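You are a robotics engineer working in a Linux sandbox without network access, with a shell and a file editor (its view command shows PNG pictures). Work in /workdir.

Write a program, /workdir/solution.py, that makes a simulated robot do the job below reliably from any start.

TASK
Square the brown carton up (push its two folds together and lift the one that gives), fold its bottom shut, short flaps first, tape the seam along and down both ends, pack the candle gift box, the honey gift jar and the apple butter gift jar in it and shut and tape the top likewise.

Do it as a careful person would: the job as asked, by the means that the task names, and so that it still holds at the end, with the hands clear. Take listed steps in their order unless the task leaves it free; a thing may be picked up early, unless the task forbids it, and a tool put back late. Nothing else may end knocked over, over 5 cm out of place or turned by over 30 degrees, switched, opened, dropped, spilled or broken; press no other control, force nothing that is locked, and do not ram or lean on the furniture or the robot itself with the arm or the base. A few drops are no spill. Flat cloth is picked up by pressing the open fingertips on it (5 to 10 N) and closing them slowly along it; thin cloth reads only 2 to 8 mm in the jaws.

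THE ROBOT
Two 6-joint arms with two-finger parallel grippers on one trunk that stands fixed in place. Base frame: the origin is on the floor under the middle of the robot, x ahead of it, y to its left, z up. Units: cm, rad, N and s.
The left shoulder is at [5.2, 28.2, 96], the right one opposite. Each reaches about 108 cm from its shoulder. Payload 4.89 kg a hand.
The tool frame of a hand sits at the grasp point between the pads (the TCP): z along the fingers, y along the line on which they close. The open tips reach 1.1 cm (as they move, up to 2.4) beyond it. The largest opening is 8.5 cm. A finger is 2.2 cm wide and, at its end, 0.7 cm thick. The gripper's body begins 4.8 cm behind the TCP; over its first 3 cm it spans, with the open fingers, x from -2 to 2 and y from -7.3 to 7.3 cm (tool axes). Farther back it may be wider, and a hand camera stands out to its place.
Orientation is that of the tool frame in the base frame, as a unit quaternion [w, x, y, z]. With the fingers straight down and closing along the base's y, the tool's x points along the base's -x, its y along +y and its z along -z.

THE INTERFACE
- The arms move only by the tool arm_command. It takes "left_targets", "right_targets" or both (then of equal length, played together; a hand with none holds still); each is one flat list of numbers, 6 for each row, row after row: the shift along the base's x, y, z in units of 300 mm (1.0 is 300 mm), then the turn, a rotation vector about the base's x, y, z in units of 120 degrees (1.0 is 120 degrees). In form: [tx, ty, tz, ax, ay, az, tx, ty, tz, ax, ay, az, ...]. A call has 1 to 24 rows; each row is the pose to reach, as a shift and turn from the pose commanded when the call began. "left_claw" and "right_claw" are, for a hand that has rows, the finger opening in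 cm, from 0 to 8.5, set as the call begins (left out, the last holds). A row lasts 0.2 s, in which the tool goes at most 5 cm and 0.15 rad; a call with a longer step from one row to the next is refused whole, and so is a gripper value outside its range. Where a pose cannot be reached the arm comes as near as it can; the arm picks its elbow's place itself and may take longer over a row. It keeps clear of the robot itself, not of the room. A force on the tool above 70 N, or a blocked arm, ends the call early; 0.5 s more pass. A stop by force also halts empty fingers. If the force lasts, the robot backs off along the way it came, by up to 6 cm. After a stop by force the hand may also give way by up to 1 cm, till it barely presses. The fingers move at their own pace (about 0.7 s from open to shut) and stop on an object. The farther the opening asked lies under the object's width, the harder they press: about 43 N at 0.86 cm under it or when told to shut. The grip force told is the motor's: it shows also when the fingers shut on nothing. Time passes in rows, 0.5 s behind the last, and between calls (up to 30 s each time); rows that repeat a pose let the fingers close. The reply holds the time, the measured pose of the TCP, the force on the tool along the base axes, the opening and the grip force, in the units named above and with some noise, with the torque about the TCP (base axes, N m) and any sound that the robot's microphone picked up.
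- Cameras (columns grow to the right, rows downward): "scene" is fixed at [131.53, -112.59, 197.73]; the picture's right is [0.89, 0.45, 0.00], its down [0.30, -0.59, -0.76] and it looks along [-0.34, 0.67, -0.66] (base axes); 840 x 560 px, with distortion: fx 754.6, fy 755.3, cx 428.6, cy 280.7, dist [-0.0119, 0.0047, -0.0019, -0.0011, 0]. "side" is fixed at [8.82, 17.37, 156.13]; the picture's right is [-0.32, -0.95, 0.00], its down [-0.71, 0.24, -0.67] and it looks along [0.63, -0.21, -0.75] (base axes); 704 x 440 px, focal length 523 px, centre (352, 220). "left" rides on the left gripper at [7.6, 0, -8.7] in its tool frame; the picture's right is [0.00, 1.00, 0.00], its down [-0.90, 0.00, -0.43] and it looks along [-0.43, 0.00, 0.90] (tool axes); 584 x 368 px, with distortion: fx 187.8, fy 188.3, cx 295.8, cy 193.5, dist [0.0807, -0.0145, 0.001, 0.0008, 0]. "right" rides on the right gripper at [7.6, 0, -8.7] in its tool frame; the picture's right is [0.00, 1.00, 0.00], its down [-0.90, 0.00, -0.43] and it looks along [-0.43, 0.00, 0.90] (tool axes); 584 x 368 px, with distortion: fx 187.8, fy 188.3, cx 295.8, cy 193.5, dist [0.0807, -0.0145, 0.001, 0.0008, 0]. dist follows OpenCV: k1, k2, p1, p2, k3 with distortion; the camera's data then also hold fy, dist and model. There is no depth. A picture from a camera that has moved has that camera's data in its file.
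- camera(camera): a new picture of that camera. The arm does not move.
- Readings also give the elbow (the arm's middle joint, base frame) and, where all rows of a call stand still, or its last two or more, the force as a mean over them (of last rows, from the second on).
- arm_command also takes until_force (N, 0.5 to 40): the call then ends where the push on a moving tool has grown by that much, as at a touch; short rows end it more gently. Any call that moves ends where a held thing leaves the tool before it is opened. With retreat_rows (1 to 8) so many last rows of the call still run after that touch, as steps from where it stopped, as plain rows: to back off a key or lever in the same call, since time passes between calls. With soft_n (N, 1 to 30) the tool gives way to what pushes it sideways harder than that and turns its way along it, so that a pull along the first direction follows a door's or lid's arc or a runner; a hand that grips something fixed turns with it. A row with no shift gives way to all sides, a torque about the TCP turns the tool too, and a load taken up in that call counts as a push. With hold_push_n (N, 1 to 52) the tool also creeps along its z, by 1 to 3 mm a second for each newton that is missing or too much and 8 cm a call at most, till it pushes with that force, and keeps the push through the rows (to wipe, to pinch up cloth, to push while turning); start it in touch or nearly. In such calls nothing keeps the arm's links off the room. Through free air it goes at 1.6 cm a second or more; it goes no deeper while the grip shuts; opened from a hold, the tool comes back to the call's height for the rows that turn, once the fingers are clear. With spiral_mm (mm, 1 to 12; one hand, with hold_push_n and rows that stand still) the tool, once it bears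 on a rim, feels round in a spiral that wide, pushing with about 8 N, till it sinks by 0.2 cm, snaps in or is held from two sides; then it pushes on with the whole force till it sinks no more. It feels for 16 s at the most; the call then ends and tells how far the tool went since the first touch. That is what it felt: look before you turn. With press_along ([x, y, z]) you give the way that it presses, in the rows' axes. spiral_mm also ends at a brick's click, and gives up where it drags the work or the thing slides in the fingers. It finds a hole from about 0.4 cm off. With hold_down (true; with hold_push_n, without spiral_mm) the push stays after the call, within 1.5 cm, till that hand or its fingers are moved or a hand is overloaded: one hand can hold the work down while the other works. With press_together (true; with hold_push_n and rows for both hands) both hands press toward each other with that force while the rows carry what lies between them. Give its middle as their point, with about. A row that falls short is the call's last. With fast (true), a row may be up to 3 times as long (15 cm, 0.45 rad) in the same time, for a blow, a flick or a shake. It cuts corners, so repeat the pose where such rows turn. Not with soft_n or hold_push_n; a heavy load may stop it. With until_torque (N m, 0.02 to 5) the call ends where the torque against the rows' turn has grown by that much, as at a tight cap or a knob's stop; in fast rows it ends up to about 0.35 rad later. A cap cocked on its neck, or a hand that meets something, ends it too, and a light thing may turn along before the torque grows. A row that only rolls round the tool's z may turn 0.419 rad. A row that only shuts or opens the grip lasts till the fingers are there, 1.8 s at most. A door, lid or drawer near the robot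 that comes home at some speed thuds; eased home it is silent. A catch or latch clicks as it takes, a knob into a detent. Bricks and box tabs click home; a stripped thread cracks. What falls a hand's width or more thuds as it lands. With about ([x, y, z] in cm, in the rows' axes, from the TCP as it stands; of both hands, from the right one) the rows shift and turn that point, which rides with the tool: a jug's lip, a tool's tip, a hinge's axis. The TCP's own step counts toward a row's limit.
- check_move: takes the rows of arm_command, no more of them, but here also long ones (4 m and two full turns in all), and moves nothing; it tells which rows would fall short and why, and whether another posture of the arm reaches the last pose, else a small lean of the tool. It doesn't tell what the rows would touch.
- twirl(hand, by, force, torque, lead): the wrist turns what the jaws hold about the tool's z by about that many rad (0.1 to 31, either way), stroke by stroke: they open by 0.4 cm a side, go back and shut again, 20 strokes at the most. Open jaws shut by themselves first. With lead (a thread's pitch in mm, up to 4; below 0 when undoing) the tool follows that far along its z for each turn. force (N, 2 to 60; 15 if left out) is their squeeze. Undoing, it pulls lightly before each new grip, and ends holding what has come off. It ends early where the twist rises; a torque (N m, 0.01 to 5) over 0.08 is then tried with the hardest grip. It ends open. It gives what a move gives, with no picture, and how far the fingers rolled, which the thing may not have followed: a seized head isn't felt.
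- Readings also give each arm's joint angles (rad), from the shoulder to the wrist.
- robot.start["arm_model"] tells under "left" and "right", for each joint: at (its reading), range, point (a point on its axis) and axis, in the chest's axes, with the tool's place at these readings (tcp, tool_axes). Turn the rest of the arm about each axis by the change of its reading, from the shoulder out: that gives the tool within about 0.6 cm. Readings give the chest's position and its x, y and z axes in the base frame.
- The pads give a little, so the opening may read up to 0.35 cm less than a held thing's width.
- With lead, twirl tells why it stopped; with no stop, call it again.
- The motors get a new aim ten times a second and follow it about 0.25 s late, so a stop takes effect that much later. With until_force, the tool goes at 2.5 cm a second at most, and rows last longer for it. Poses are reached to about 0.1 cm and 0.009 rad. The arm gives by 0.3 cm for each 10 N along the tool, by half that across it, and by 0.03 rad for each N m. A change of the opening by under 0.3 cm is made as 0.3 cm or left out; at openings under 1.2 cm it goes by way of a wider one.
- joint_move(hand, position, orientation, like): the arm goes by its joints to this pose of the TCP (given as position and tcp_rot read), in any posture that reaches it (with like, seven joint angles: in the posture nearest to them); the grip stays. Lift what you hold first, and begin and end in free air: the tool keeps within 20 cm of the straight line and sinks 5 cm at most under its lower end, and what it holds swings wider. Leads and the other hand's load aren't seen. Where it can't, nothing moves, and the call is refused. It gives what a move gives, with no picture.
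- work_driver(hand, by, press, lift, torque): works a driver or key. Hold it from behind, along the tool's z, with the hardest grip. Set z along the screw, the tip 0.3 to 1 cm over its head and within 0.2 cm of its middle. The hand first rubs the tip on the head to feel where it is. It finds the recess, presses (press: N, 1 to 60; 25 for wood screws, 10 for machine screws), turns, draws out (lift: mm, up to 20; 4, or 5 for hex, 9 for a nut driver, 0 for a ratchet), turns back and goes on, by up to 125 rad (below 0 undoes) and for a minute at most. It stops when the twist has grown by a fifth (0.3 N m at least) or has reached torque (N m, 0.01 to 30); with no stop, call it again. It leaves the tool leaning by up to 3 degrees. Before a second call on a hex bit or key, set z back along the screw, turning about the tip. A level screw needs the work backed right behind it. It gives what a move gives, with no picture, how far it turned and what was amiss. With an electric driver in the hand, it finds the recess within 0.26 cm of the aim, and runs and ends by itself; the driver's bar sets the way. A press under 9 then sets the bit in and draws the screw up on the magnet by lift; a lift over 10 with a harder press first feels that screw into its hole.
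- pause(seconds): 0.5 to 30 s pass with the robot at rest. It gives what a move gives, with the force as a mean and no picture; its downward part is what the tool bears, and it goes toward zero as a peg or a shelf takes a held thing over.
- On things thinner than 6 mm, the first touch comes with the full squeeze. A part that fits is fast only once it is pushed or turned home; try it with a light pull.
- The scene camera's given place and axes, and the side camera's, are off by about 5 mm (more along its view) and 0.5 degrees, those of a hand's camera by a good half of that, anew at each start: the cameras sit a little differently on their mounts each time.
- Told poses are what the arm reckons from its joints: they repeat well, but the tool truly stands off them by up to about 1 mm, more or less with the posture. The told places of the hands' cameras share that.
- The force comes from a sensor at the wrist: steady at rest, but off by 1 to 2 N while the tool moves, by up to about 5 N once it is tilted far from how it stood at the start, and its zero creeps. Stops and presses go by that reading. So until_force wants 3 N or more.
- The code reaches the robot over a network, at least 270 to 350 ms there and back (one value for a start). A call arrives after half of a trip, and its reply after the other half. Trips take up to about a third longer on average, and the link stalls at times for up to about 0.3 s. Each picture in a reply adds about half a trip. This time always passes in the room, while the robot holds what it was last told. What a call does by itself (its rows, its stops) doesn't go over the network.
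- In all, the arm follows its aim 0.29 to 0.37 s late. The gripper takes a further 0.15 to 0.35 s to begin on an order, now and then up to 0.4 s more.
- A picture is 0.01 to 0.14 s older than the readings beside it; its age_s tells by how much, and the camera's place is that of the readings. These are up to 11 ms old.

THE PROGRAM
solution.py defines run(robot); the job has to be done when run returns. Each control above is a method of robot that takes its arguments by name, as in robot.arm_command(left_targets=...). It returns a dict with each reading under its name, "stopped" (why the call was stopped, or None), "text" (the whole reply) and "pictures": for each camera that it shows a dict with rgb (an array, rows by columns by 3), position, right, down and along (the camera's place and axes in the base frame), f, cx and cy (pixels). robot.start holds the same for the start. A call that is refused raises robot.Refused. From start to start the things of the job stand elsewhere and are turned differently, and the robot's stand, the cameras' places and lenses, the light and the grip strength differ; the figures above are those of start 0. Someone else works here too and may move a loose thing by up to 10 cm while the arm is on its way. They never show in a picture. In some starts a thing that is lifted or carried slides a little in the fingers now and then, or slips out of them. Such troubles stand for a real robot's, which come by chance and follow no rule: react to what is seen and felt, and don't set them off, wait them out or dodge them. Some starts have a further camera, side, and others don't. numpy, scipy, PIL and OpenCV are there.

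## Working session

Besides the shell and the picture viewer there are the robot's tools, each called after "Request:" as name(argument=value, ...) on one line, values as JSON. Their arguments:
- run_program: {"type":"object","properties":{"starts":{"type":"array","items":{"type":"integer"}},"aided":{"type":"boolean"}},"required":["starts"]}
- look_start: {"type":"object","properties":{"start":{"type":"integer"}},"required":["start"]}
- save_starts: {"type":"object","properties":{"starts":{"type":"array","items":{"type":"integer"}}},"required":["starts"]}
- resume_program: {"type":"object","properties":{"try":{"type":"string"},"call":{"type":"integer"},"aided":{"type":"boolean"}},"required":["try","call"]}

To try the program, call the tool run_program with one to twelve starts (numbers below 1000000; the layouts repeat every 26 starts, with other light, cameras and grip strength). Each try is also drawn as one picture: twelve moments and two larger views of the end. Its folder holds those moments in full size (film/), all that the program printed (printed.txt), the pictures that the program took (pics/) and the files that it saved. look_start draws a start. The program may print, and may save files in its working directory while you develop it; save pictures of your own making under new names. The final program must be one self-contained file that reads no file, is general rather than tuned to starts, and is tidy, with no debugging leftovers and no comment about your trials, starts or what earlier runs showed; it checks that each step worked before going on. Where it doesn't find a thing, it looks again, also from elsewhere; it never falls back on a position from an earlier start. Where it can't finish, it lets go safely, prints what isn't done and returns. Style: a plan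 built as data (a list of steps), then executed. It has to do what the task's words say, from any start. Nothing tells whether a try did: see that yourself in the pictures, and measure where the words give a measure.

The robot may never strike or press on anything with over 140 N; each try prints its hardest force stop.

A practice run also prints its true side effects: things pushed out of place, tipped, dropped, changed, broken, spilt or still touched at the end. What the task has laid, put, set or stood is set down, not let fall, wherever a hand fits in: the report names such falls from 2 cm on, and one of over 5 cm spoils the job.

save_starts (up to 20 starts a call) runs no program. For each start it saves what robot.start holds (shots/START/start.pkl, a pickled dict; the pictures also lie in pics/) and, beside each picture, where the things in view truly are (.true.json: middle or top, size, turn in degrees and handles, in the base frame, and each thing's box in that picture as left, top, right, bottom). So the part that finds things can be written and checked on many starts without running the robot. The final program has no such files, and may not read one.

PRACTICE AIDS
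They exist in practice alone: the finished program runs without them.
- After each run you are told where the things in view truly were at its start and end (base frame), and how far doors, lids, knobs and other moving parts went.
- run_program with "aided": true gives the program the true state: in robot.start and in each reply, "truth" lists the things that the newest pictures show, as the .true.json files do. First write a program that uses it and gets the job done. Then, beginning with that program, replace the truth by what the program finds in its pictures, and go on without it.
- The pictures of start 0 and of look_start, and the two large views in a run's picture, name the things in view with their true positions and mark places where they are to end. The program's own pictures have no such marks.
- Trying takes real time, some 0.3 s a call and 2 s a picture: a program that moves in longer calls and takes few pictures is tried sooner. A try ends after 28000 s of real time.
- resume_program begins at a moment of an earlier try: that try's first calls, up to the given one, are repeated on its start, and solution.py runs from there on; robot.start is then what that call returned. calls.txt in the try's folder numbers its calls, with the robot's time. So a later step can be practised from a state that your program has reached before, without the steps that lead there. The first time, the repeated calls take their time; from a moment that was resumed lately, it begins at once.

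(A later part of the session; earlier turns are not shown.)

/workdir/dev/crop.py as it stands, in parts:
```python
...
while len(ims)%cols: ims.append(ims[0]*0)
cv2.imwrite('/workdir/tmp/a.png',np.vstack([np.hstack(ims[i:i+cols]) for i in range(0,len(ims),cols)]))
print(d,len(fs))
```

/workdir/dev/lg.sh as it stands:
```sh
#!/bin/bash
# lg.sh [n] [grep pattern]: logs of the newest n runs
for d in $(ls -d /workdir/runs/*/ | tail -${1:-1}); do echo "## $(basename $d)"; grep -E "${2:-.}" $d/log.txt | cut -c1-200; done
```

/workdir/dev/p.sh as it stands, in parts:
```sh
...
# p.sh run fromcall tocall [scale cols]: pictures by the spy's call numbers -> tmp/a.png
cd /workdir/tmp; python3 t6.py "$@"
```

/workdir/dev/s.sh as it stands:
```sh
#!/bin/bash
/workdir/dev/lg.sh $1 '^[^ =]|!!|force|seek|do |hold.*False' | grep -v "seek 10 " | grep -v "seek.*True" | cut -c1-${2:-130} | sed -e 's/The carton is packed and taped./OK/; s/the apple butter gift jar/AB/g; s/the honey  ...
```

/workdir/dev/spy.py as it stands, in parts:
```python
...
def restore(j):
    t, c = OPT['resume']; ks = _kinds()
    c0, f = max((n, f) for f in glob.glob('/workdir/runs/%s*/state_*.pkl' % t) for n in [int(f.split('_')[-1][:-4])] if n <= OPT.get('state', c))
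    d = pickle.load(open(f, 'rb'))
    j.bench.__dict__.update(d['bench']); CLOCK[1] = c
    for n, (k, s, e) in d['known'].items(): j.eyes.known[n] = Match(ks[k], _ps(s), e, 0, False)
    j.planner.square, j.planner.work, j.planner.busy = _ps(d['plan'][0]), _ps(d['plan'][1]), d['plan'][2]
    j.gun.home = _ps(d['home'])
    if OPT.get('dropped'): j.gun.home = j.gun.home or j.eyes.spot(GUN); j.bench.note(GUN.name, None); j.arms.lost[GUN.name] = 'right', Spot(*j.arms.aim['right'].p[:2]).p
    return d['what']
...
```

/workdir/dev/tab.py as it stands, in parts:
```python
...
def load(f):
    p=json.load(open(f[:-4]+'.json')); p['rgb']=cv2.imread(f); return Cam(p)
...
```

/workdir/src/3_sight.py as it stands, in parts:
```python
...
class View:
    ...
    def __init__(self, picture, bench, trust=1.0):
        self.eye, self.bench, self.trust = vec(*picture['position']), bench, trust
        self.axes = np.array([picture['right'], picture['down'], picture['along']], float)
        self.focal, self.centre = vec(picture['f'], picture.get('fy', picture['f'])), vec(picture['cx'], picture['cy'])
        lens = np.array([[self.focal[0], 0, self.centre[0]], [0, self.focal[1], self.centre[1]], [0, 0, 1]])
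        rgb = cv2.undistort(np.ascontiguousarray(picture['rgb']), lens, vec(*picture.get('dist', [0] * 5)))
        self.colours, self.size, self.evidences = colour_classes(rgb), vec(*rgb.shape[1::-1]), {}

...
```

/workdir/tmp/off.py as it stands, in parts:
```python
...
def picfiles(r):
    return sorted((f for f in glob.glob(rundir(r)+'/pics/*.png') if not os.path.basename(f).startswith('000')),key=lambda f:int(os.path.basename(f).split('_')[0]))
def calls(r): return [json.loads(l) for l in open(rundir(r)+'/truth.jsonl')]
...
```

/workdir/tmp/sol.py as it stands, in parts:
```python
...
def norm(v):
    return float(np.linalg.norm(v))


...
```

Request:
run_program(starts=[52,53,54,55,57,58,59,60,61,62,63,64])

```text
start 52: the program ran to its end; ended at 1157 s after 433 calls; force stops 0; side effects: none; picture: runs/076_start52/film.png
truly, at the start (base frame, cm): brown carton middle [76.7, -4.6, 74.2], turned -45.0 degrees; candle gift box middle [64.0, 22.7, 75.6], turned 66.0 degrees; brown carton inside top [73.2, -8.1, 81.8], turned -45.0 degrees; honey gift jar middle [59.3, -0.3, 77.0], turned 151.0 degrees; apple butter gift jar middle [46.3, 17.0, 77.0], turned 174.0 degrees; brown carton back bottom flap middle [80.7, -21.8, 75.1], turned to 0.0 degrees (shut 90.0, open 0.0); brown carton right bottom flap middle [83.4, -24.0, 74.4], turned to -0.0 degrees (shut 90.0, open 0.0); brown carton front bottom flap middle [70.1, -11.2, 74.2], turned to 0.0 degrees (shut 90.0, open 0.0); brown carton left bottom flap middle [67.9, -8.5, 74.8], turned to 0.0 degrees (shut 90.0, open 0.0); brown carton back wall middle [87.3, -15.2, 75.1], turned to 178.0 degrees (shut 90.0, open 0.0); brown carton right wall middle [89.8, -17.7, 74.4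], turned to 2.0 degrees (shut 90.0, open 0.0); brown carton left wall middle [74.2, -2.1, 74.8], turned to 2.0 degrees (shut 90.0, open 0.0); brown carton back top flap middle [94.0, -8.6, 75.1], turned to 0.0 degrees (shut 90.0, open 0.0)
truly, at the end (base frame, cm): brown carton middle [72.4, -1.3, 79.7], turned -49.0 degrees; candle gift box middle [70.6, -10.9, 76.3], turned 41.0 degrees; brown carton inside top [66.6, -6.3, 74.8], turned -49.0 degrees; honey gift jar middle [69.0, -3.7, 77.4], turned -149.0 degrees; apple butter gift jar middle [63.8, -8.0, 77.4], turned 54.0 degrees; brown carton back top flap middle [63.8, -9.0, 85.3], turned to 89.9 degrees (shut 90.0, open 0.0); brown carton right top flap middle [71.4, -12.0, 84.9], turned to 90.8 degrees (shut 90.0, open 0.0); brown carton back wall middle [60.9, -11.5, 79.7], turned to 90.9 degrees (shut 90.0, open 0.0); brown carton right wall middle [73.9, -14.9, 79.7], turned to 89.1 degrees (shut 90.0, open 0.0)
truly, parts that move: brown carton back bottom flap turns from 90 (shut) to 0 (open) degrees: 0 at the start, 0 to 90.3 on the way, 90 at the end; brown carton right bottom flap turns from 90 (shut) to 0 (open) degrees: -0 at the start, -0.1 to 145.2 on the way, 89.7 at the end; brown carton front bottom flap turns from 90 (shut) to 0 (open) degrees: 0 at the start, 0 to 90.3 on the way, 90 at the end; brown carton left bottom flap turns from 90 (shut) to 0 (open) degrees: 0 at the start, 0 to 155.1 on the way, 91.2 at the end; brown carton back wall turns from 90 (shut) to 0 (open) degrees: 178 at the start, 46.4 to 178 on the way, 90.9 at the end; brown carton right wall turns from 90 (shut) to 0 (open) degrees: 2 at the start, 2 to 133.6 on the way, 89.1 at the end; brown carton left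 wall turns from 90 (shut) to 0 (open) degrees: 2 at the start, 2 to 133.6 on the way, 89.1 at the end; brown carton back top flap turns from 90 (shut) to 0 (open) degrees: 0 at the start, -80.6 to 90.3 on the way, 89.9 at the end

start 53: the program ran to its end; ended at 1215 s after 449 calls; force stops 0; side effects: none; picture: runs/076_start53/film.png
truly, at the start (base frame, cm): brown carton middle [83.2, -16.5, 74.2], turned -55.0 degrees; candle gift box middle [78.0, 6.9, 75.6], turned 0.0 degrees; brown carton inside top [79.1, -19.4, 81.8], turned -55.0 degrees; honey gift jar middle [52.8, -12.4, 77.0], turned 55.0 degrees; apple butter gift jar middle [55.9, 9.8, 77.0], turned -60.0 degrees; brown carton left bottom flap middle [73.8, -18.8, 74.8], turned to 0.0 degrees (shut 90.0, open 0.0); brown carton front bottom flap middle [75.5, -21.9, 74.2], turned to 0.0 degrees (shut 90.0, open 0.0); brown carton left wall middle [81.2, -13.6, 74.8], turned to 2.0 degrees (shut 90.0, open 0.0); brown carton back bottom flap middle [84.2, -34.2, 75.1], turned to 0.0 degrees (shut 90.0, open 0.0)
truly, at the end (base frame, cm): brown carton middle [71.1, -4.3, 79.7], turned -47.0 degrees; candle gift box middle [69.9, -13.5, 76.3], turned 44.0 degrees; brown carton inside top [65.5, -9.5, 74.8], turned -47.0 degrees; honey gift jar middle [67.9, -6.4, 77.4], turned 140.0 degrees; apple butter gift jar middle [62.6, -11.4, 77.4], turned -177.0 degrees; brown carton back top flap middle [62.7, -12.2, 85.3], turned to 89.5 degrees (shut 90.0, open 0.0); brown carton right top flap middle [70.5, -14.9, 84.9], turned to 89.7 degrees (shut 90.0, open 0.0); brown carton back wall middle [59.9, -14.9, 79.7], turned to 90.3 degrees (shut 90.0, open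 0.0); brown carton right wall middle [73.2, -17.7, 79.7], turned to 89.7 degrees (shut 90.0, open 0.0); brown carton front top flap middle [68.3, -6.9, 85.3], turned to 89.5 degrees (shut 90.0, open 0.0); brown carton left top flap middle [60.4, -4.2, 84.9], turned to 90.9 degrees (shut 90.0, open 0.0)
truly, parts that move: brown carton left bottom flap turns from 90 (shut) to 0 (open) degrees: 0 at the start, 0 to 149.8 on the way, 89.7 at the end; brown carton front bottom flap turns from 90 (shut) to 0 (open) degrees: 0 at the start, 0 to 90.4 on the way, 90 at the end; brown carton left wall turns from 90 (shut) to 0 (open) degrees: 2 at the start, 2 to 134.1 on the way, 89.7 at the end; brown carton back bottom flap turns from 90 (shut) to 0 (open) degrees: 0 at the start, 0 to 90.3 on the way, 90 at the end; brown carton back top flap turns from 90 (shut) to 0 (open) degrees: 0 at the start, -79.7 to 90.2 on the way, 89.5 at the end; brown carton back wall turns from 90 (shut) to 0 (open) degrees: 178 at the start, 45.9 to 178 on the way, 90.3 at the end; brown carton front top flap turns from 90 (shut) to 0 (open) degrees: 0 at the start, -79.1 to 90.3 on the way, 89.5 at the end; brown carton left top flap turns from 90 (shut) to 0 (open) degrees: 0 at the start, 0 to 149.7 on the way, 90.9 at the end

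start 54: the program ran to its end; ended at 1265 s after 469 calls; force stops 0; side effects: none; picture: runs/076_start54/film.png
truly, at the start (base frame, cm): brown carton middle [79.5, -13.8, 74.2], turned -35.0 degrees; candle gift box middle [69.3, 11.3, 75.6], turned 137.0 degrees; brown carton inside top [76.6, -17.8, 81.8], turned -35.0 degrees; honey gift jar middle [56.4, -12.6, 77.0], turned 9.0 degrees; apple butter gift jar middle [65.1, 0.4, 77.0], turned -51.0 degrees; brown carton left bottom flap middle [71.4, -19.1, 74.8], turned to 0.0 degrees (shut 90.0, open 0.0); brown carton left top flap middle [81.8, -4.4, 74.8], turned to 0.0 degrees (shut 90.0, open 0.0); brown carton front bottom flap middle [74.0, -21.4, 74.2], turned to 0.0 degrees (shut 90.0, open 0.0); brown carton left wall middle [76.6, -11.7, 74.8], turned to 2.0 degrees (shut 90.0, open 0.0); brown carton front top flap middle [84.9, -6.1, 74.2], turned to 0.0 degrees (shut 90.0, open 0.0); brown carton back bottom flap middle [86.3, -30.1, 75.1], turned to 0.0 degrees (shut 90.0, open 0.0)
truly, at the end (base frame, cm): brown carton middle [71.0, -3.3, 79.7], turned -48.0 degrees; candle gift box middle [69.5, -13.0, 76.3], turned 43.0 degrees; brown carton inside top [65.3, -8.4, 74.8], turned -48.0 degrees; honey gift jar middle [67.4, -5.9, 77.4], turned 92.0 degrees; apple butter gift jar middle [62.6, -10.3, 77.4], turned -168.0 degrees; brown carton back top flap middle [62.7, -11.4, 85.3], turned to 89.9 degrees (shut 90.0, open 0.0); brown carton right top flap middle [70.3, -14.2, 84.9], turned to 90.0 degrees (shut 90.0, open 0.0); brown carton back wall middle [59.9, -13.9, 79.7], turned to 91.9 degrees (shut 90.0, open 0.0); brown carton right wall middle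 [72.9, -17.0, 79.7], turned to 88.1 degrees (shut 90.0, open 0.0); brown carton front top flap middle [68.2, -5.9, 85.3], turned to 89.9 degrees (shut 90.0, open 0.0)
truly, parts that move: brown carton left bottom flap turns from 90 (shut) to 0 (open) degrees: 0 at the start, 0 to 152.6 on the way, 89.9 at the end; brown carton left top flap turns from 90 (shut) to 0 (open) degrees: 0 at the start, 0 to 148.1 on the way, 89.9 at the end; brown carton front bottom flap turns from 90 (shut) to 0 (open) degrees: 0 at the start, 0 to 90.3 on the way, 90 at the end; brown carton left wall turns from 90 (shut) to 0 (open) degrees: 2 at the start, 2 to 133.6 on the way, 88.1 at the end; brown carton front top flap turns from 90 (shut) to 0 (open) degrees: 0 at the start, -79 to 90.3 on the way, 89.9 at the end; brown carton back bottom flap turns from 90 (shut) to 0 (open) degrees: 0 at the start, 0 to 90.3 on the way, 90 at the end; brown carton right bottom flap turns from 90 (shut) to 0 (open) degrees: -0 at the start, -0.1 to 146.3 on the way, 89.7 at the end; brown carton back wall turns from 90 (shut) to 0 (open) degrees: 178 at the start, 46.4 to 178 on the way, 91.9 at the end

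start 55: the program ran to its end; ended at 1210 s after 448 calls; force stops 0; side effects: none; picture: runs/076_start55/film.png
truly, at the start (base frame, cm): brown carton middle [86.4, -9.2, 74.2], turned -108.0 degrees; candle gift box middle [68.0, 12.2, 75.6], turned -175.0 degrees; brown carton inside top [81.7, -7.7, 81.8], turned -108.0 degrees; honey gift jar middle [62.3, -10.5, 77.0], turned 165.0 degrees; apple butter gift jar middle [47.4, 0.1, 77.0], turned -125.0 degrees; brown carton right bottom flap middle [72.0, -23.9, 74.4], turned to -0.0 degrees (shut 90.0, open 0.0); brown carton back bottom flap middle [72.7, -20.5, 75.1], turned to 0.0 degrees (shut 90.0, open 0.0); brown carton right wall middle [80.5, -26.8, 74.4], turned to 2.0 degrees (shut 90.0, open 0.0); brown carton back wall middle [81.6, -23.4, 75.1], turned to 178.0 degrees (shut 90.0, open 0.0); brown carton front bottom flap middle [77.5, -6.3, 74.2], turned to 0.0 degrees (shut 90.0, open 0.0)
truly, at the end (base frame, cm): brown carton middle [70.6, -4.2, 79.7], turned -46.0 degrees; candle gift box middle [69.3, -14.0, 76.3], turned -134.0 degrees; brown carton inside top [65.0, -9.5, 74.8], turned -46.0 degrees; honey gift jar middle [67.1, -6.8, 77.4], turned -110.0 degrees; apple butter gift jar middle [62.2, -11.6, 77.4], turned 139.0 degrees; brown carton back top flap middle [62.6, -12.5, 85.3], turned to 90.2 degrees (shut 90.0, open 0.0); brown carton right top flap middle [70.2, -15.0, 84.9], turned to 90.0 degrees (shut 90.0, open 0.0); brown carton back wall middle [59.8, -15.1, 79.7], turned to 91.8 degrees (shut 90.0, open 0.0); brown carton right wall middle [72.9, -17.7, 79.7], turned to 88.2 degrees (shut 90.0, open 0.0); brown carton front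 top flap middle [67.8, -6.8, 85.3], turned to 90.3 degrees (shut 90.0, open 0.0); brown carton left top flap middle [60.2, -4.3, 84.8], turned to 91.0 degrees (shut 90.0, open 0.0)
truly, parts that move: brown carton right bottom flap turns from 90 (shut) to 0 (open) degrees: -0 at the start, -0 to 145.9 on the way, 89.7 at the end; brown carton back bottom flap turns from 90 (shut) to 0 (open) degrees: 0 at the start, 0 to 90.3 on the way, 90 at the end; brown carton right wall turns from 90 (shut) to 0 (open) degrees: 2 at the start, 2 to 133.9 on the way, 88.2 at the end; brown carton back wall turns from 90 (shut) to 0 (open) degrees: 178 at the start, 46.1 to 178 on the way, 91.8 at the end; brown carton front bottom flap turns from 90 (shut) to 0 (open) degrees: 0 at the start, 0 to 90.3 on the way, 90 at the end; brown carton right top flap turns from 90 (shut) to 0 (open) degrees: -0 at the start, -0 to 147.9 on the way, 90 at the end; brown carton back top flap turns from 90 (shut) to 0 (open) degrees: 0 at the start, -78 to 90.3 on the way, 90.2 at the end; brown carton left bottom flap turns from 90 (shut) to 0 (open) degrees: 0 at the start, 0 to 153 on the way, 89.9 at the end

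start 57: the program ran to its end; ended at 1206 s after 460 calls; force stops 0; side effects: none; picture: runs/076_start57/film.png
truly, at the start (base frame, cm): brown carton middle [74.1, -10.1, 74.2], turned -44.0 degrees; candle gift box middle [66.8, 16.4, 75.6], turned -161.0 degrees; brown carton inside top [70.6, -13.6, 81.8], turned -44.0 degrees; honey gift jar middle [70.0, 31.6, 77.0], turned 102.0 degrees; apple butter gift jar middle [50.4, 12.0, 77.0], turned -52.0 degrees; brown carton left bottom flap middle [65.3, -14.1, 74.8], turned to 0.0 degrees (shut 90.0, open 0.0); brown carton front bottom flap middle [67.5, -16.8, 74.2], turned to 0.0 degrees (shut 90.0, open 0.0); brown carton back bottom flap middle [78.2, -27.3, 75.1], turned to 0.0 degrees (shut 90.0, open 0.0); brown carton left wall middle [71.6, -7.6, 74.8], turned to 2.0 degrees (shut 90.0, open 0.0); brown carton right bottom flap middle [81.0, -29.5, 74.4], turned to -0.0 degrees (shut 90.0, open 0.0); brown carton left top flap middle [77.8, -1.2, 74.8], turned to 0.0 degrees (shut 90.0, open 0.0)
truly, at the end (base frame, cm): brown carton middle [73.0, -1.2, 79.7], turned -48.0 degrees; candle gift box middle [71.0, -10.5, 76.3], turned -137.0 degrees; brown carton inside top [67.3, -6.3, 74.8], turned -48.0 degrees; honey gift jar middle [69.2, -3.5, 77.4], turned 145.0 degrees; apple butter gift jar middle [64.2, -8.1, 77.4], turned -169.0 degrees; brown carton back top flap middle [64.6, -9.1, 85.3], turned to 90.2 degrees (shut 90.0, open 0.0); brown carton right top flap middle [72.2, -11.9, 84.9], turned to 90.1 degrees (shut 90.0, open 0.0); brown carton back wall middle [61.7, -11.6, 79.7], turned to 91.3 degrees (shut 90.0, open 0.0); brown carton right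 wall middle [74.8, -14.8, 79.7], turned to 88.7 degrees (shut 90.0, open 0.0)
truly, parts that move: brown carton left bottom flap turns from 90 (shut) to 0 (open) degrees: 0 at the start, 0 to 148.3 on the way, 89.7 at the end; brown carton front bottom flap turns from 90 (shut) to 0 (open) degrees: 0 at the start, 0 to 90.3 on the way, 90 at the end; brown carton back bottom flap turns from 90 (shut) to 0 (open) degrees: 0 at the start, 0 to 90.4 on the way, 90 at the end; brown carton left wall turns from 90 (shut) to 0 (open) degrees: 2 at the start, 2 to 134.1 on the way, 88.7 at the end; brown carton right bottom flap turns from 90 (shut) to 0 (open) degrees: -0 at the start, -0 to 151.6 on the way, 89.9 at the end; brown carton left top flap turns from 90 (shut) to 0 (open) degrees: 0 at the start, 0 to 151.9 on the way, 92.3 at the end; brown carton right wall turns from 90 (shut) to 0 (open) degrees: 2 at the start, 2 to 134.1 on the way, 88.7 at the end; brown carton back wall turns from 90 (shut) to 0 (open) degrees: 178 at the start, 45.9 to 178 on the way, 91.3 at the end

start 58: the program ran to its end; ended at 1279 s after 489 calls; force stops 0; side effects: none; picture: runs/076_start58/film.png
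truly, at the start (base frame, cm): brown carton middle [79.3, -7.2, 74.2], turned 62.0 degrees; candle gift box middle [59.8, 24.4, 75.6], turned 75.0 degrees; brown carton inside top [83.7, -9.6, 81.8], turned 62.0 degrees; honey gift jar middle [61.4, 6.6, 77.0], turned 134.0 degrees; apple butter gift jar middle [52.7, 15.2, 77.0], turned -134.0 degrees; brown carton left top flap middle [69.7, -6.0, 74.8], turned to 0.0 degrees (shut 90.0, open 0.0); brown carton front top flap middle [71.1, -2.7, 74.2], turned to 0.0 degrees (shut 90.0, open 0.0); brown carton left wall middle [77.6, -10.3, 74.8], turned to 2.0 degrees (shut 90.0, open 0.0); brown carton back top flap middle [78.2, 10.5, 75.1], turned to 0.0 degrees (shut 90.0, open 0.0); brown carton left bottom flap middle [85.6, -14.6, 74.8], turned to 0.0 degrees (shut 90.0, open 0.0)
truly, at the end (base frame, cm): brown carton middle [71.9, -1.1, 79.7], turned -49.0 degrees; candle gift box middle [70.0, -10.9, 76.3], turned 43.0 degrees; brown carton inside top [66.2, -6.2, 74.8], turned -49.0 degrees; honey gift jar middle [68.1, -3.6, 77.4], turned -164.0 degrees; apple butter gift jar middle [63.1, -8.1, 77.4], turned 114.0 degrees; brown carton back top flap middle [63.5, -9.0, 85.4], turned to 89.0 degrees (shut 90.0, open 0.0); brown carton right top flap middle [71.1, -11.9, 84.9], turned to 89.7 degrees (shut 90.0, open 0.0); brown carton back wall middle [60.6, -11.5, 79.7], turned to 91.4 degrees (shut 90.0, open 0.0); brown carton right wall middle [73.6, -14.7, 79.7], turned to 88.6 degrees (shut 90.0, open 0.0)
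truly, parts that move: brown carton left top flap turns from 90 (shut) to 0 (open) degrees: 0 at the start, 0 to 149.8 on the way, 90.9 at the end; brown carton front top flap turns from 90 (shut) to 0 (open) degrees: 0 at the start, -79.7 to 90.3 on the way, 89.1 at the end; brown carton left wall turns from 90 (shut) to 0 (open) degrees: 2 at the start, 2 to 133.1 on the way, 88.6 at the end; brown carton back top flap turns from 90 (shut) to 0 (open) degrees: 0 at the start, -78.4 to 90.3 on the way, 89 at the end; brown carton left bottom flap turns from 90 (shut) to 0 (open) degrees: 0 at the start, 0 to 149.1 on the way, 89.7 at the end; brown carton back wall turns from 90 (shut) to 0 (open) degrees: 178 at the start, 46.9 to 178 on the way, 91.4 at the end; brown carton front bottom flap turns from 90 (shut) to 0 (open) degrees: 0 at the start, 0 to 90.3 on the way, 90 at the end; brown carton back bottom flap turns from 90 (shut) to 0 (open) degrees: 0 at the start, 0 to 90.4 on the way, 90 at the end

start 59: the program ran to its end; ended at 1214 s after 470 calls; force stops 0; side effects: none; picture: runs/076_start59/film.png
truly, at the start (base frame, cm): brown carton middle [81.8, -18.4, 74.2], turned -38.0 degrees; candle gift box middle [78.0, 9.3, 75.6], turned 51.0 degrees; brown carton inside top [78.8, -22.4, 81.8], turned -38.0 degrees; honey gift jar middle [54.8, 8.7, 77.0], turned 113.0 degrees; apple butter gift jar middle [65.8, 1.8, 77.0], turned -21.0 degrees; brown carton left bottom flap middle [73.5, -23.4, 74.8], turned to 0.0 degrees (shut 90.0, open 0.0); brown carton front bottom flap middle [76.1, -25.9, 74.2], turned to 0.0 degrees (shut 90.0, open 0.0); brown carton back bottom flap middle [87.9, -35.0, 75.1], turned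 to 0.0 degrees (shut 90.0, open 0.0); brown carton left wall middle [79.0, -16.3, 74.8], turned to 2.0 degrees (shut 90.0, open 0.0); brown carton right bottom flap middle [90.9, -36.9, 74.4], turned to -0.0 degrees (shut 90.0, open 0.0); brown carton back wall middle [93.7, -27.6, 75.1], turned to 178.0 degrees (shut 90.0, open 0.0); brown carton right wall middle [96.5, -29.7, 74.4], turned to 2.0 degrees (shut 90.0, open 0.0); brown carton left top flap middle [84.5, -9.2, 74.8], turned to 0.0 degrees (shut 90.0, open 0.0); brown carton front top flap middle [87.5, -11.0, 74.2], turned to 0.0 degrees (shut 90.0, open 0.0); brown carton back top flap middle [99.4, -20.2, 75.1], turned to 0.0 degrees (shut 90.0, open 0.0)
truly, at the end (base frame, cm): brown carton middle [73.4, -0.4, 79.7], turned -47.0 degrees; candle gift box middle [72.0, -10.0, 76.3], turned 45.0 degrees; brown carton inside top [67.8, -5.6, 74.8], turned -47.0 degrees; honey gift jar middle [70.0, -3.2, 77.4], turned 176.0 degrees; apple butter gift jar middle [65.2, -7.8, 77.4], turned -97.0 degrees; brown carton back top flap middle [65.1, -8.4, 85.4], turned to 89.3 degrees (shut 90.0, open 0.0); brown carton back wall middle [62.3, -11.1, 79.7], turned to 90.8 degrees (shut 90.0, open 0.0); brown carton right top flap middle [72.9, -11.1, 84.7], turned to 92.6 degrees (shut 90.0, open 0.0); brown carton right wall middle [75.5, -13.9, 79.7], turned to 89.2 degrees (shut 90.0, open 0.0)
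truly, parts that move: brown carton left bottom flap turns from 90 (shut) to 0 (open) degrees: 0 at the start, 0 to 152.5 on the way, 89.8 at the end; brown carton front bottom flap turns from 90 (shut) to 0 (open) degrees: 0 at the start, 0 to 90.3 on the way, 90 at the end; brown carton back bottom flap turns from 90 (shut) to 0 (open) degrees: 0 at the start, 0 to 90.3 on the way, 90 at the end; brown carton left wall turns from 90 (shut) to 0 (open) degrees: 2 at the start, 2 to 133.8 on the way, 89.2 at the end; brown carton right bottom flap turns from 90 (shut) to 0 (open) degrees: -0 at the start, -0.1 to 146.1 on the way, 89.7 at the end; brown carton back wall turns from 90 (shut) to 0 (open) degrees: 178 at the start, 46.2 to 178 on the way, 90.8 at the end; brown carton right wall turns from 90 (shut) to 0 (open) degrees: 2 at the start, 2 to 133.8 on the way, 89.2 at the end; brown carton left top flap turns from 90 (shut) to 0 (open) degrees: 0 at the start, 0 to 147.4 on the way, 89.7 at the end

start 60: the program ran to its end; ended at 1536 s after 585 calls; force stops 0; side effects: none; picture: runs/076_start60/film.png
truly, at the start (base frame, cm): brown carton middle [76.7, -11.7, 74.2], turned -45.0 degrees; candle gift box middle [55.6, 14.8, 75.6], turned 95.0 degrees; brown carton inside top [73.2, -15.2, 81.8], turned -45.0 degrees; honey gift jar middle [52.5, -12.9, 77.0], turned -116.0 degrees; apple butter gift jar middle [49.5, 2.4, 77.0], turned 84.0 degrees; brown carton left top flap middle [80.6, -2.8, 74.8], turned to 0.0 degrees (shut 90.0, open 0.0); brown carton front bottom flap middle [70.1, -18.3, 74.2], turned to 0.0 degrees (shut 90.0, open 0.0); brown carton back bottom flap middle [80.7, -28.9, 75.1], turned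 to 0.0 degrees (shut 90.0, open 0.0); brown carton left bottom flap middle [67.9, -15.5, 74.8], turned to 0.0 degrees (shut 90.0, open 0.0); brown carton left wall middle [74.2, -9.2, 74.8], turned to 2.0 degrees (shut 90.0, open 0.0); brown carton right bottom flap middle [83.4, -31.1, 74.4], turned to -0.0 degrees (shut 90.0, open 0.0); brown carton front top flap middle [83.4, -5.0, 74.2], turned to 0.0 degrees (shut 90.0, open 0.0); brown carton back wall middle [87.3, -22.3, 75.1], turned to 178.0 degrees (shut 90.0, open 0.0); brown carton right wall middle [89.8, -24.8, 74.4], turned to 2.0 degrees (shut 90.0, open 0.0)
truly, at the end (base frame, cm): brown carton middle [70.6, -4.4, 79.7], turned -46.0 degrees; candle gift box middle [69.4, -13.8, 76.3], turned -134.0 degrees; brown carton inside top [65.1, -9.7, 74.8], turned -46.0 degrees; honey gift jar middle [67.3, -6.8, 77.4], turned -72.0 degrees; apple butter gift jar middle [62.6, -11.5, 77.4], turned -32.0 degrees; brown carton back top flap middle [62.5, -12.6, 85.3], turned to 90.1 degrees (shut 90.0, open 0.0); brown carton right top flap middle [70.2, -15.2, 84.9], turned to 90.3 degrees (shut 90.0, open 0.0); brown carton back wall middle [59.8, -15.2, 79.7], turned to 91.5 degrees (shut 90.0, open 0.0); brown carton right wall middle [72.9, -17.9, 79.7], turned to 88.5 degrees (shut 90.0, open 0.0); brown carton front top flap middle [67.9, -7.0, 85.3], turned to 90.1 degrees (shut 90.0, open 0.0); brown carton left top flap middle [60.2, -4.4, 84.9], turned to 90.6 degrees (shut 90.0, open 0.0)
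truly, parts that move: brown carton left top flap turns from 90 (shut) to 0 (open) degrees: 0 at the start, 0 to 149.3 on the way, 90.6 at the end; brown carton front bottom flap turns from 90 (shut) to 0 (open) degrees: 0 at the start, 0 to 90.3 on the way, 90 at the end; brown carton back bottom flap turns from 90 (shut) to 0 (open) degrees: 0 at the start, 0 to 90.3 on the way, 90 at the end; brown carton left bottom flap turns from 90 (shut) to 0 (open) degrees: 0 at the start, 0 to 146.9 on the way, 89.7 at the end; brown carton left wall turns from 90 (shut) to 0 (open) degrees: 2 at the start, 2 to 134.1 on the way, 88.5 at the end; brown carton right bottom flap turns from 90 (shut) to 0 (open) degrees: -0 at the start, -0.1 to 152.4 on the way, 89.7 at the end; brown carton front top flap turns from 90 (shut) to 0 (open) degrees: 0 at the start, -79.8 to 90.3 on the way, 90.1 at the end; brown carton back wall turns from 90 (shut) to 0 (open) degrees: 178 at the start, 45.9 to 178 on the way, 91.5 at the end

start 61: the program ran to its end; ended at 1242 s after 463 calls; force stops 0; side effects: none; picture: runs/076_start61/film.png
truly, at the start (base frame, cm): brown carton middle [70.9, -8.2, 74.2], turned -29.0 degrees; candle gift box middle [86.1, 10.3, 75.6], turned -159.0 degrees; brown carton inside top [68.5, -12.6, 81.8], turned -29.0 degrees; honey gift jar middle [64.2, 12.8, 77.0], turned -163.0 degrees; apple butter gift jar middle [54.4, 17.3, 77.0], turned -157.0 degrees; brown carton left bottom flap middle [63.5, -14.4, 74.8], turned to 0.0 degrees (shut 90.0, open 0.0); brown carton front bottom flap middle [66.4, -16.5, 74.2], turned to 0.0 degrees (shut 90.0, open 0.0); brown carton back bottom flap middle [79.5, -23.6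, 75.1], turned to 0.0 degrees (shut 90.0, open 0.0); brown carton left wall middle [67.8, -6.5, 74.8], turned to 2.0 degrees (shut 90.0, open 0.0); brown carton right bottom flap middle [82.8, -25.0, 74.4], turned to -0.0 degrees (shut 90.0, open 0.0); brown carton back wall middle [84.0, -15.4, 75.1], turned to 178.0 degrees (shut 90.0, open 0.0); brown carton left top flap middle [72.1, 1.4, 74.8], turned to 0.0 degrees (shut 90.0, open 0.0); brown carton right wall middle [87.1, -17.1, 74.4], turned to 2.0 degrees (shut 90.0, open 0.0); brown carton front top flap middle [75.4, 0.0, 74.2], turned to 0.0 degrees (shut 90.0, open 0.0); brown carton back top flap middle [88.5, -7.2, 75.1], turned to 0.0 degrees (shut 90.0, open 0.0)
truly, at the end (base frame, cm): brown carton middle [71.4, -2.5, 79.7], turned -48.0 degrees; candle gift box middle [69.5, -12.4, 76.3], turned 43.0 degrees; brown carton inside top [65.7, -7.6, 74.8], turned -48.0 degrees; honey gift jar middle [67.7, -5.1, 77.4], turned -83.0 degrees; apple butter gift jar middle [62.8, -9.4, 77.4], turned 85.0 degrees; brown carton back top flap middle [63.0, -10.5, 85.3], turned to 90.0 degrees (shut 90.0, open 0.0); brown carton right top flap middle [70.6, -13.3, 84.9], turned to 89.9 degrees (shut 90.0, open 0.0); brown carton back wall middle [60.2, -13.0, 79.7], turned to 91.5 degrees (shut 90.0, open 0.0); brown carton right wall middle [73.2, -16.1, 79.7], turned to 88.5 degrees (shut 90.0, open 0.0)
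truly, parts that move: brown carton left bottom flap turns from 90 (shut) to 0 (open) degrees: 0 at the start, 0 to 147.4 on the way, 89.7 at the end; brown carton front bottom flap turns from 90 (shut) to 0 (open) degrees: 0 at the start, 0 to 90.3 on the way, 90 at the end; brown carton back bottom flap turns from 90 (shut) to 0 (open) degrees: 0 at the start, 0 to 90.3 on the way, 90 at the end; brown carton left wall turns from 90 (shut) to 0 (open) degrees: 2 at the start, 2 to 133.6 on the way, 88.5 at the end; brown carton right bottom flap turns from 90 (shut) to 0 (open) degrees: -0 at the start, -0.1 to 154.2 on the way, 89.9 at the end; brown carton back wall turns from 90 (shut) to 0 (open) degrees: 178 at the start, 46.4 to 178 on the way, 91.5 at the end; brown carton left top flap turns from 90 (shut) to 0 (open) degrees: 0 at the start, 0 to 151.3 on the way, 91.9 at the end; brown carton right wall turns from 90 (shut) to 0 (open) degrees: 2 at the start, 2 to 133.6 on the way, 88.5 at the end

start 62: the program ran to its end; ended at 1271 s after 475 calls; force stops 0; side effects: none; picture: runs/076_start62/film.png
truly, at the start (base frame, cm): brown carton middle [79.6, -11.6, 74.2], turned -73.0 degrees; candle gift box middle [67.3, 4.6, 75.6], turned -43.0 degrees; brown carton inside top [74.8, -13.1, 81.8], turned -73.0 degrees; honey gift jar middle [75.3, 9.3, 77.0], turned -157.0 degrees; apple butter gift jar middle [52.2, 2.6, 77.0], turned -158.0 degrees; brown carton left bottom flap middle [69.9, -10.9, 74.8], turned to 0.0 degrees (shut 90.0, open 0.0); brown carton front bottom flap middle [70.6, -14.4, 74.2], turned to 0.0 degrees (shut 90.0, open 0.0); brown carton back bottom flap middle [75.1, -28.7, 75.1],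 turned to 0.0 degrees (shut 90.0, open 0.0); brown carton right bottom flap middle [76.5, -31.9, 74.4], turned to -0.0 degrees (shut 90.0, open 0.0)
truly, at the end (base frame, cm): brown carton middle [71.5, -3.3, 79.7], turned -48.0 degrees; candle gift box middle [70.2, -13.1, 76.3], turned -136.0 degrees; brown carton inside top [65.8, -8.4, 74.8], turned -48.0 degrees; honey gift jar middle [68.3, -6.0, 77.4], turned -121.0 degrees; apple butter gift jar middle [63.6, -10.3, 77.4], turned 88.0 degrees; brown carton back top flap middle [63.0, -11.2, 85.3], turned to 90.3 degrees (shut 90.0, open 0.0); brown carton right top flap middle [70.8, -14.0, 84.7], turned to 92.7 degrees (shut 90.0, open 0.0); brown carton back wall middle [60.2, -13.7, 79.7], turned to 90.7 degrees (shut 90.0, open 0.0); brown carton right wall middle [73.3, -16.8, 79.7], turned to 89.3 degrees (shut 90.0, open 0.0); brown carton front top flap middle [68.7, -5.9, 85.3], turned to 90.3 degrees (shut 90.0, open 0.0)
truly, parts that move: brown carton left bottom flap turns from 90 (shut) to 0 (open) degrees: 0 at the start, 0 to 156 on the way, 91.7 at the end; brown carton front bottom flap turns from 90 (shut) to 0 (open) degrees: 0 at the start, 0 to 90.4 on the way, 90 at the end; brown carton back bottom flap turns from 90 (shut) to 0 (open) degrees: 0 at the start, 0 to 90.3 on the way, 90 at the end; brown carton right bottom flap turns from 90 (shut) to 0 (open) degrees: -0 at the start, -0 to 144.8 on the way, 89.7 at the end; brown carton right wall turns from 90 (shut) to 0 (open) degrees: 2 at the start, 2 to 133.3 on the way, 89.3 at the end; brown carton right top flap turns from 90 (shut) to 0 (open) degrees: -0 at the start, -0 to 152.6 on the way, 92.7 at the end; brown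 carton back wall turns from 90 (shut) to 0 (open) degrees: 178 at the start, 46.7 to 178 on the way, 90.7 at the end; brown carton back top flap turns from 90 (shut) to 0 (open) degrees: 0 at the start, -79.1 to 90.3 on the way, 90.3 at the end

start 63: the program ran to its end; ended at 1114 s after 431 calls; force stops 0; side effects: none; picture: runs/076_start63/film.png
truly, at the start (base frame, cm): brown carton middle [76.7, -12.5, 74.2], turned -37.0 degrees; candle gift box middle [59.9, 10.0, 75.6], turned -35.0 degrees; brown carton inside top [73.7, -16.4, 81.8], turned -37.0 degrees; honey gift jar middle [64.0, 26.8, 77.0], turned 2.0 degrees; apple butter gift jar middle [49.7, -5.1, 77.0], turned 83.0 degrees; brown carton back bottom flap middle [83.0, -29.0, 75.1], turned to 0.0 degrees (shut 90.0, open 0.0); brown carton right bottom flap middle [86.0, -30.8, 74.4], turned to -0.0 degrees (shut 90.0, open 0.0); brown carton front bottom flap middle [71.1, -19.9, 74.2], turned to 0.0 degrees (shut 90.0, open 0.0); brown carton left bottom flap middle [68.5, -17.5, 74.8], turned to 0.0 degrees (shut 90.0, open 0.0); brown carton back wall middle [88.7, -21.5, 75.1], turned to 178.0 degrees (shut 90.0, open 0.0); brown carton right wall middle [91.5, -23.7, 74.4], turned to 2.0 degrees (shut 90.0, open 0.0); brown carton left wall middle [73.9, -10.3, 74.8], turned to 2.0 degrees (shut 90.0, open 0.0)
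truly, at the end (base frame, cm): brown carton middle [70.8, -4.4, 79.7], turned -46.0 degrees; candle gift box middle [69.5, -13.7, 76.3], turned 46.0 degrees; brown carton inside top [65.3, -9.8, 74.8], turned -46.0 degrees; honey gift jar middle [67.5, -6.8, 77.4], turned 46.0 degrees; brown carton back top flap middle [62.6, -12.6, 85.3], turned to 90.3 degrees (shut 90.0, open 0.0); brown carton right top flap middle [70.5, -15.1, 84.8], turned to 91.1 degrees (shut 90.0, open 0.0); brown carton back wall middle [59.9, -15.3, 79.7], turned to 90.6 degrees (shut 90.0, open 0.0); brown carton right wall middle [73.2, -17.8, 79.7], turned to 89.4 degrees (shut 90.0, open 0.0); brown carton front top flap middle [68.0, -7.1, 85.3], turned to 90.3 degrees (shut 90.0, open 0.0); brown carton left top flap middle [60.2, -4.6, 84.9], turned to 90.0 degrees (shut 90.0, open 0.0)
truly, parts that move: brown carton back bottom flap turns from 90 (shut) to 0 (open) degrees: 0 at the start, 0 to 90.3 on the way, 90 at the end; brown carton right bottom flap turns from 90 (shut) to 0 (open) degrees: -0 at the start, -0.1 to 147.7 on the way, 89.7 at the end; brown carton front bottom flap turns from 90 (shut) to 0 (open) degrees: 0 at the start, 0 to 90.3 on the way, 90 at the end; brown carton left bottom flap turns from 90 (shut) to 0 (open) degrees: 0 at the start, 0 to 153.4 on the way, 90.1 at the end; brown carton back wall turns from 90 (shut) to 0 (open) degrees: 178 at the start, 46.3 to 178 on the way, 90.6 at the end; brown carton right wall turns from 90 (shut) to 0 (open) degrees: 2 at the start, 2 to 133.7 on the way, 89.4 at the end; brown carton left wall turns from 90 (shut) to 0 (open) degrees: 2 at the start, 2 to 133.7 on the way, 89.4 at the end; brown carton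 back top flap turns from 90 (shut) to 0 (open) degrees: 0 at the start, -78.3 to 90.3 on the way, 90.3 at the end

start 64: the program ran to its end; ended at 1195 s after 457 calls; force stops 0; side effects: none; picture: runs/076_start64/film.png
truly, at the start (base frame, cm): brown carton middle [80.4, -20.7, 74.2], turned -45.0 degrees; candle gift box middle [57.2, -8.6, 75.6], turned 62.0 degrees; brown carton inside top [76.8, -24.1, 81.8], turned -45.0 degrees; honey gift jar middle [65.4, 2.9, 77.0], turned 42.0 degrees; apple butter gift jar middle [43.9, -3.4, 77.0], turned -16.0 degrees; brown carton front bottom flap middle [73.7, -27.3, 74.2], turned to 0.0 degrees (shut 90.0, open 0.0); brown carton left bottom flap middle [71.5, -24.5, 74.8], turned to 0.0 degrees (shut 90.0, open 0.0); brown carton back bottom flap middle [84.2, -37.9, 75.1], turned to 0.0 degrees (shut 90.0, open 0.0); brown carton left top flap middle [84.3, -11.9, 74.8], turned to 0.0 degrees (shut 90.0, open 0.0); brown carton right bottom flap middle [86.9, -40.2, 74.4], turned to -0.0 degrees (shut 90.0, open 0.0); brown carton left wall middle [77.9, -18.2, 74.8], turned to 2.0 degrees (shut 90.0, open 0.0)
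truly, at the end (base frame, cm): brown carton middle [70.4, -5.2, 79.7], turned -49.0 degrees; candle gift box middle [68.7, -14.6, 76.3], turned -137.0 degrees; brown carton inside top [64.6, -10.2, 74.8], turned -49.0 degrees; honey gift jar middle [67.2, -7.8, 77.4], turned 23.0 degrees; apple butter gift jar middle [62.4, -11.6, 77.4], turned -115.0 degrees; brown carton back top flap middle [61.8, -12.9, 85.3], turned to 90.2 degrees (shut 90.0, open 0.0); brown carton right top flap middle [69.5, -15.9, 84.8], turned to 91.9 degrees (shut 90.0, open 0.0); brown carton back wall middle [58.9, -15.4, 79.7], turned to 91.0 degrees (shut 90.0, open 0.0); brown carton right wall middle [72.0, -18.8, 79.7], turned to 89.0 degrees (shut 90.0, open 0.0); brown carton front top flap middle [67.5, -7.7, 85.3], turned to 90.3 degrees (shut 90.0, open 0.0); brown carton left top flap middle [59.9, -4.7, 84.9], turned to 90.0 degrees (shut 90.0, open 0.0); brown carton right bottom flap middle [69.5, -15.9, 74.5], turned to 89.7 degrees (shut 90.0, open 0.0)
truly, parts that move: brown carton front bottom flap turns from 90 (shut) to 0 (open) degrees: 0 at the start, 0 to 90.4 on the way, 90 at the end; brown carton left bottom flap turns from 90 (shut) to 0 (open) degrees: 0 at the start, 0 to 153.8 on the way, 90.2 at the end; brown carton back bottom flap turns from 90 (shut) to 0 (open) degrees: 0 at the start, 0 to 90.3 on the way, 90 at the end; brown carton left top flap turns from 90 (shut) to 0 (open) degrees: 0 at the start, 0 to 147.4 on the way, 90 at the end; brown carton right bottom flap turns from 90 (shut) to 0 (open) degrees: -0 at the start, -0.1 to 146.5 on the way, 89.7 at the end; brown carton left wall turns from 90 (shut) to 0 (open) degrees: 2 at the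 start, 2 to 134.1 on the way, 89 at the end; brown carton back wall turns from 90 (shut) to 0 (open) degrees: 178 at the start, 45.9 to 178 on the way, 91 at the end; brown carton right wall turns from 90 (shut) to 0 (open) degrees: 2 at the start, 2 to 134.1 on the way, 89 at the end
```

```bash
cd /workdir; dev/s.sh 12
```

```text
076_start52 | OK 
076_start53 | do 134 drag | OK 
076_start54 | clear the way: AB moved | do 152 drag | OK 
076_start55 | do 133 drag | OK 
076_start57 | do 117 drag | do 134 drag | pack HO: HO moved | OK 
076_start58 | !! 54 set_down.travel ['SLIP z 9 34'] | clear the way: HO slip left hand | do 174 drag | OK 
076_start59 | do 136 drag | pack AB: AB moved | OK 
076_start60 | !! 146 gauge.travel ['SLIP z 30 22'] | tape the bottom: the tape gun slip right hand | do 163 tip | do 185 drag | do 203 drag | hold 230 [-5.5 0. 1.4] pitch 0.4 False | tape the bottom: the tape gun has slid too far in the fingers | hold 236 [-5.8 0. 1. ] pitch -13.2 False | !! 322 put_back.travel ['SLIP z 30 14'] | tape the bottom: the tape gun slip right hand | do 463 drag | !! 469 make_ready.drag ['right hand out of reach, approached as far as the arm can: row 18 (row 18: joint 6 at its end (1 is at | tape the top: a pose was out of reach | do 483 drag | OK 
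076_start61 | do 135 drag | pack CA: CA moved | OK 
076_start62 | !! 21 set_down.travel ['SLIP z 8 34'] | clear the way: HO slip left hand | do 149 drag | do 374 drag | !! 448 down_near_end.roll ['heard: snap, rip'] | OK 
076_start63 | pack HO: HO moved | OK 
076_start64 | tape the top: the tape gun slip right hand | !! 354 let_go.back_off ['SLIP z 23 7'] | !! 432 lay_strip.down_near_end ['heard: snap, rip, snap, rip, snap, rip'] | !! 433 lay_strip.down_near_end ['heard: snap, rip'] | OK 
```

```bash
cd /workdir; cat > tmp/ends.py <<'E'
# ends.py prefix... : the views from both ends after each taping (works with or without the spy)
import sys,glob,json,os,cv2,numpy as np
sys.path.insert(0,'/workdir/tmp')
def num(f): return int(os.path.basename(f).split('_')[0])
rows=[]
for d in [d for a in sys.argv[2:] for d in sorted(glob.glob('/workdir/runs/%s*'%a))]:
    fs=sorted(glob.glob(d+'/pics/*.png'),key=num)
    pairs=[]
    for a,b in zip(fs,fs[1:]):
        if 'left' in a[-9:] and 'right' in b[-10:] and num(b)==num(a)+1:
            pa,pb=(np.array(json.load(open(f[:-4]+'.json'))['position']) for f in (a,b))
            if abs(pa[2]-pb[2])<1 and 35<np.linalg.norm(pa-pb)<75 and pa[2]<118: pairs.append((a,b,pa[2]))
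    hi=[i for i,p in enumerate(pairs) if p[2]>pairs[-1][2]+2.5]
    # after the bottom tape: the look before the carton is laid down
    lying=[i for i in range(1,len(pairs)) if pairs[i][2]<pairs[i-1][2]-2.5]
    k=int(sys.argv[1])
    sel=[pairs[-1]] if k==1 else [pairs[next(i for i in lying if i>5)-1],pairs[-1]]
    row=[]
    for p in sel:
        for f in p[:2]:
            im=cv2.imread(f)[20:280,170:420]
            cv2.putText(im,os.path.basename(d)[9:]+':'+str(num(f)),(2,14),0,.45,(0,255,255),1); row.append(im)
    rows.append(np.hstack(row))
n=3 if sys.argv[1]=='1' else 1
while len(rows)%n: rows.append(rows[0]*0)
cv2.imwrite('/workdir/tmp/a.png',np.vstack([np.hstack(rows[i:i+n]) for i in range(0,len(rows),n)]))
E
python3 tmp/ends.py 2 076_start64 076_start62 076_start60 071_start39
```

```text
(no output)
```

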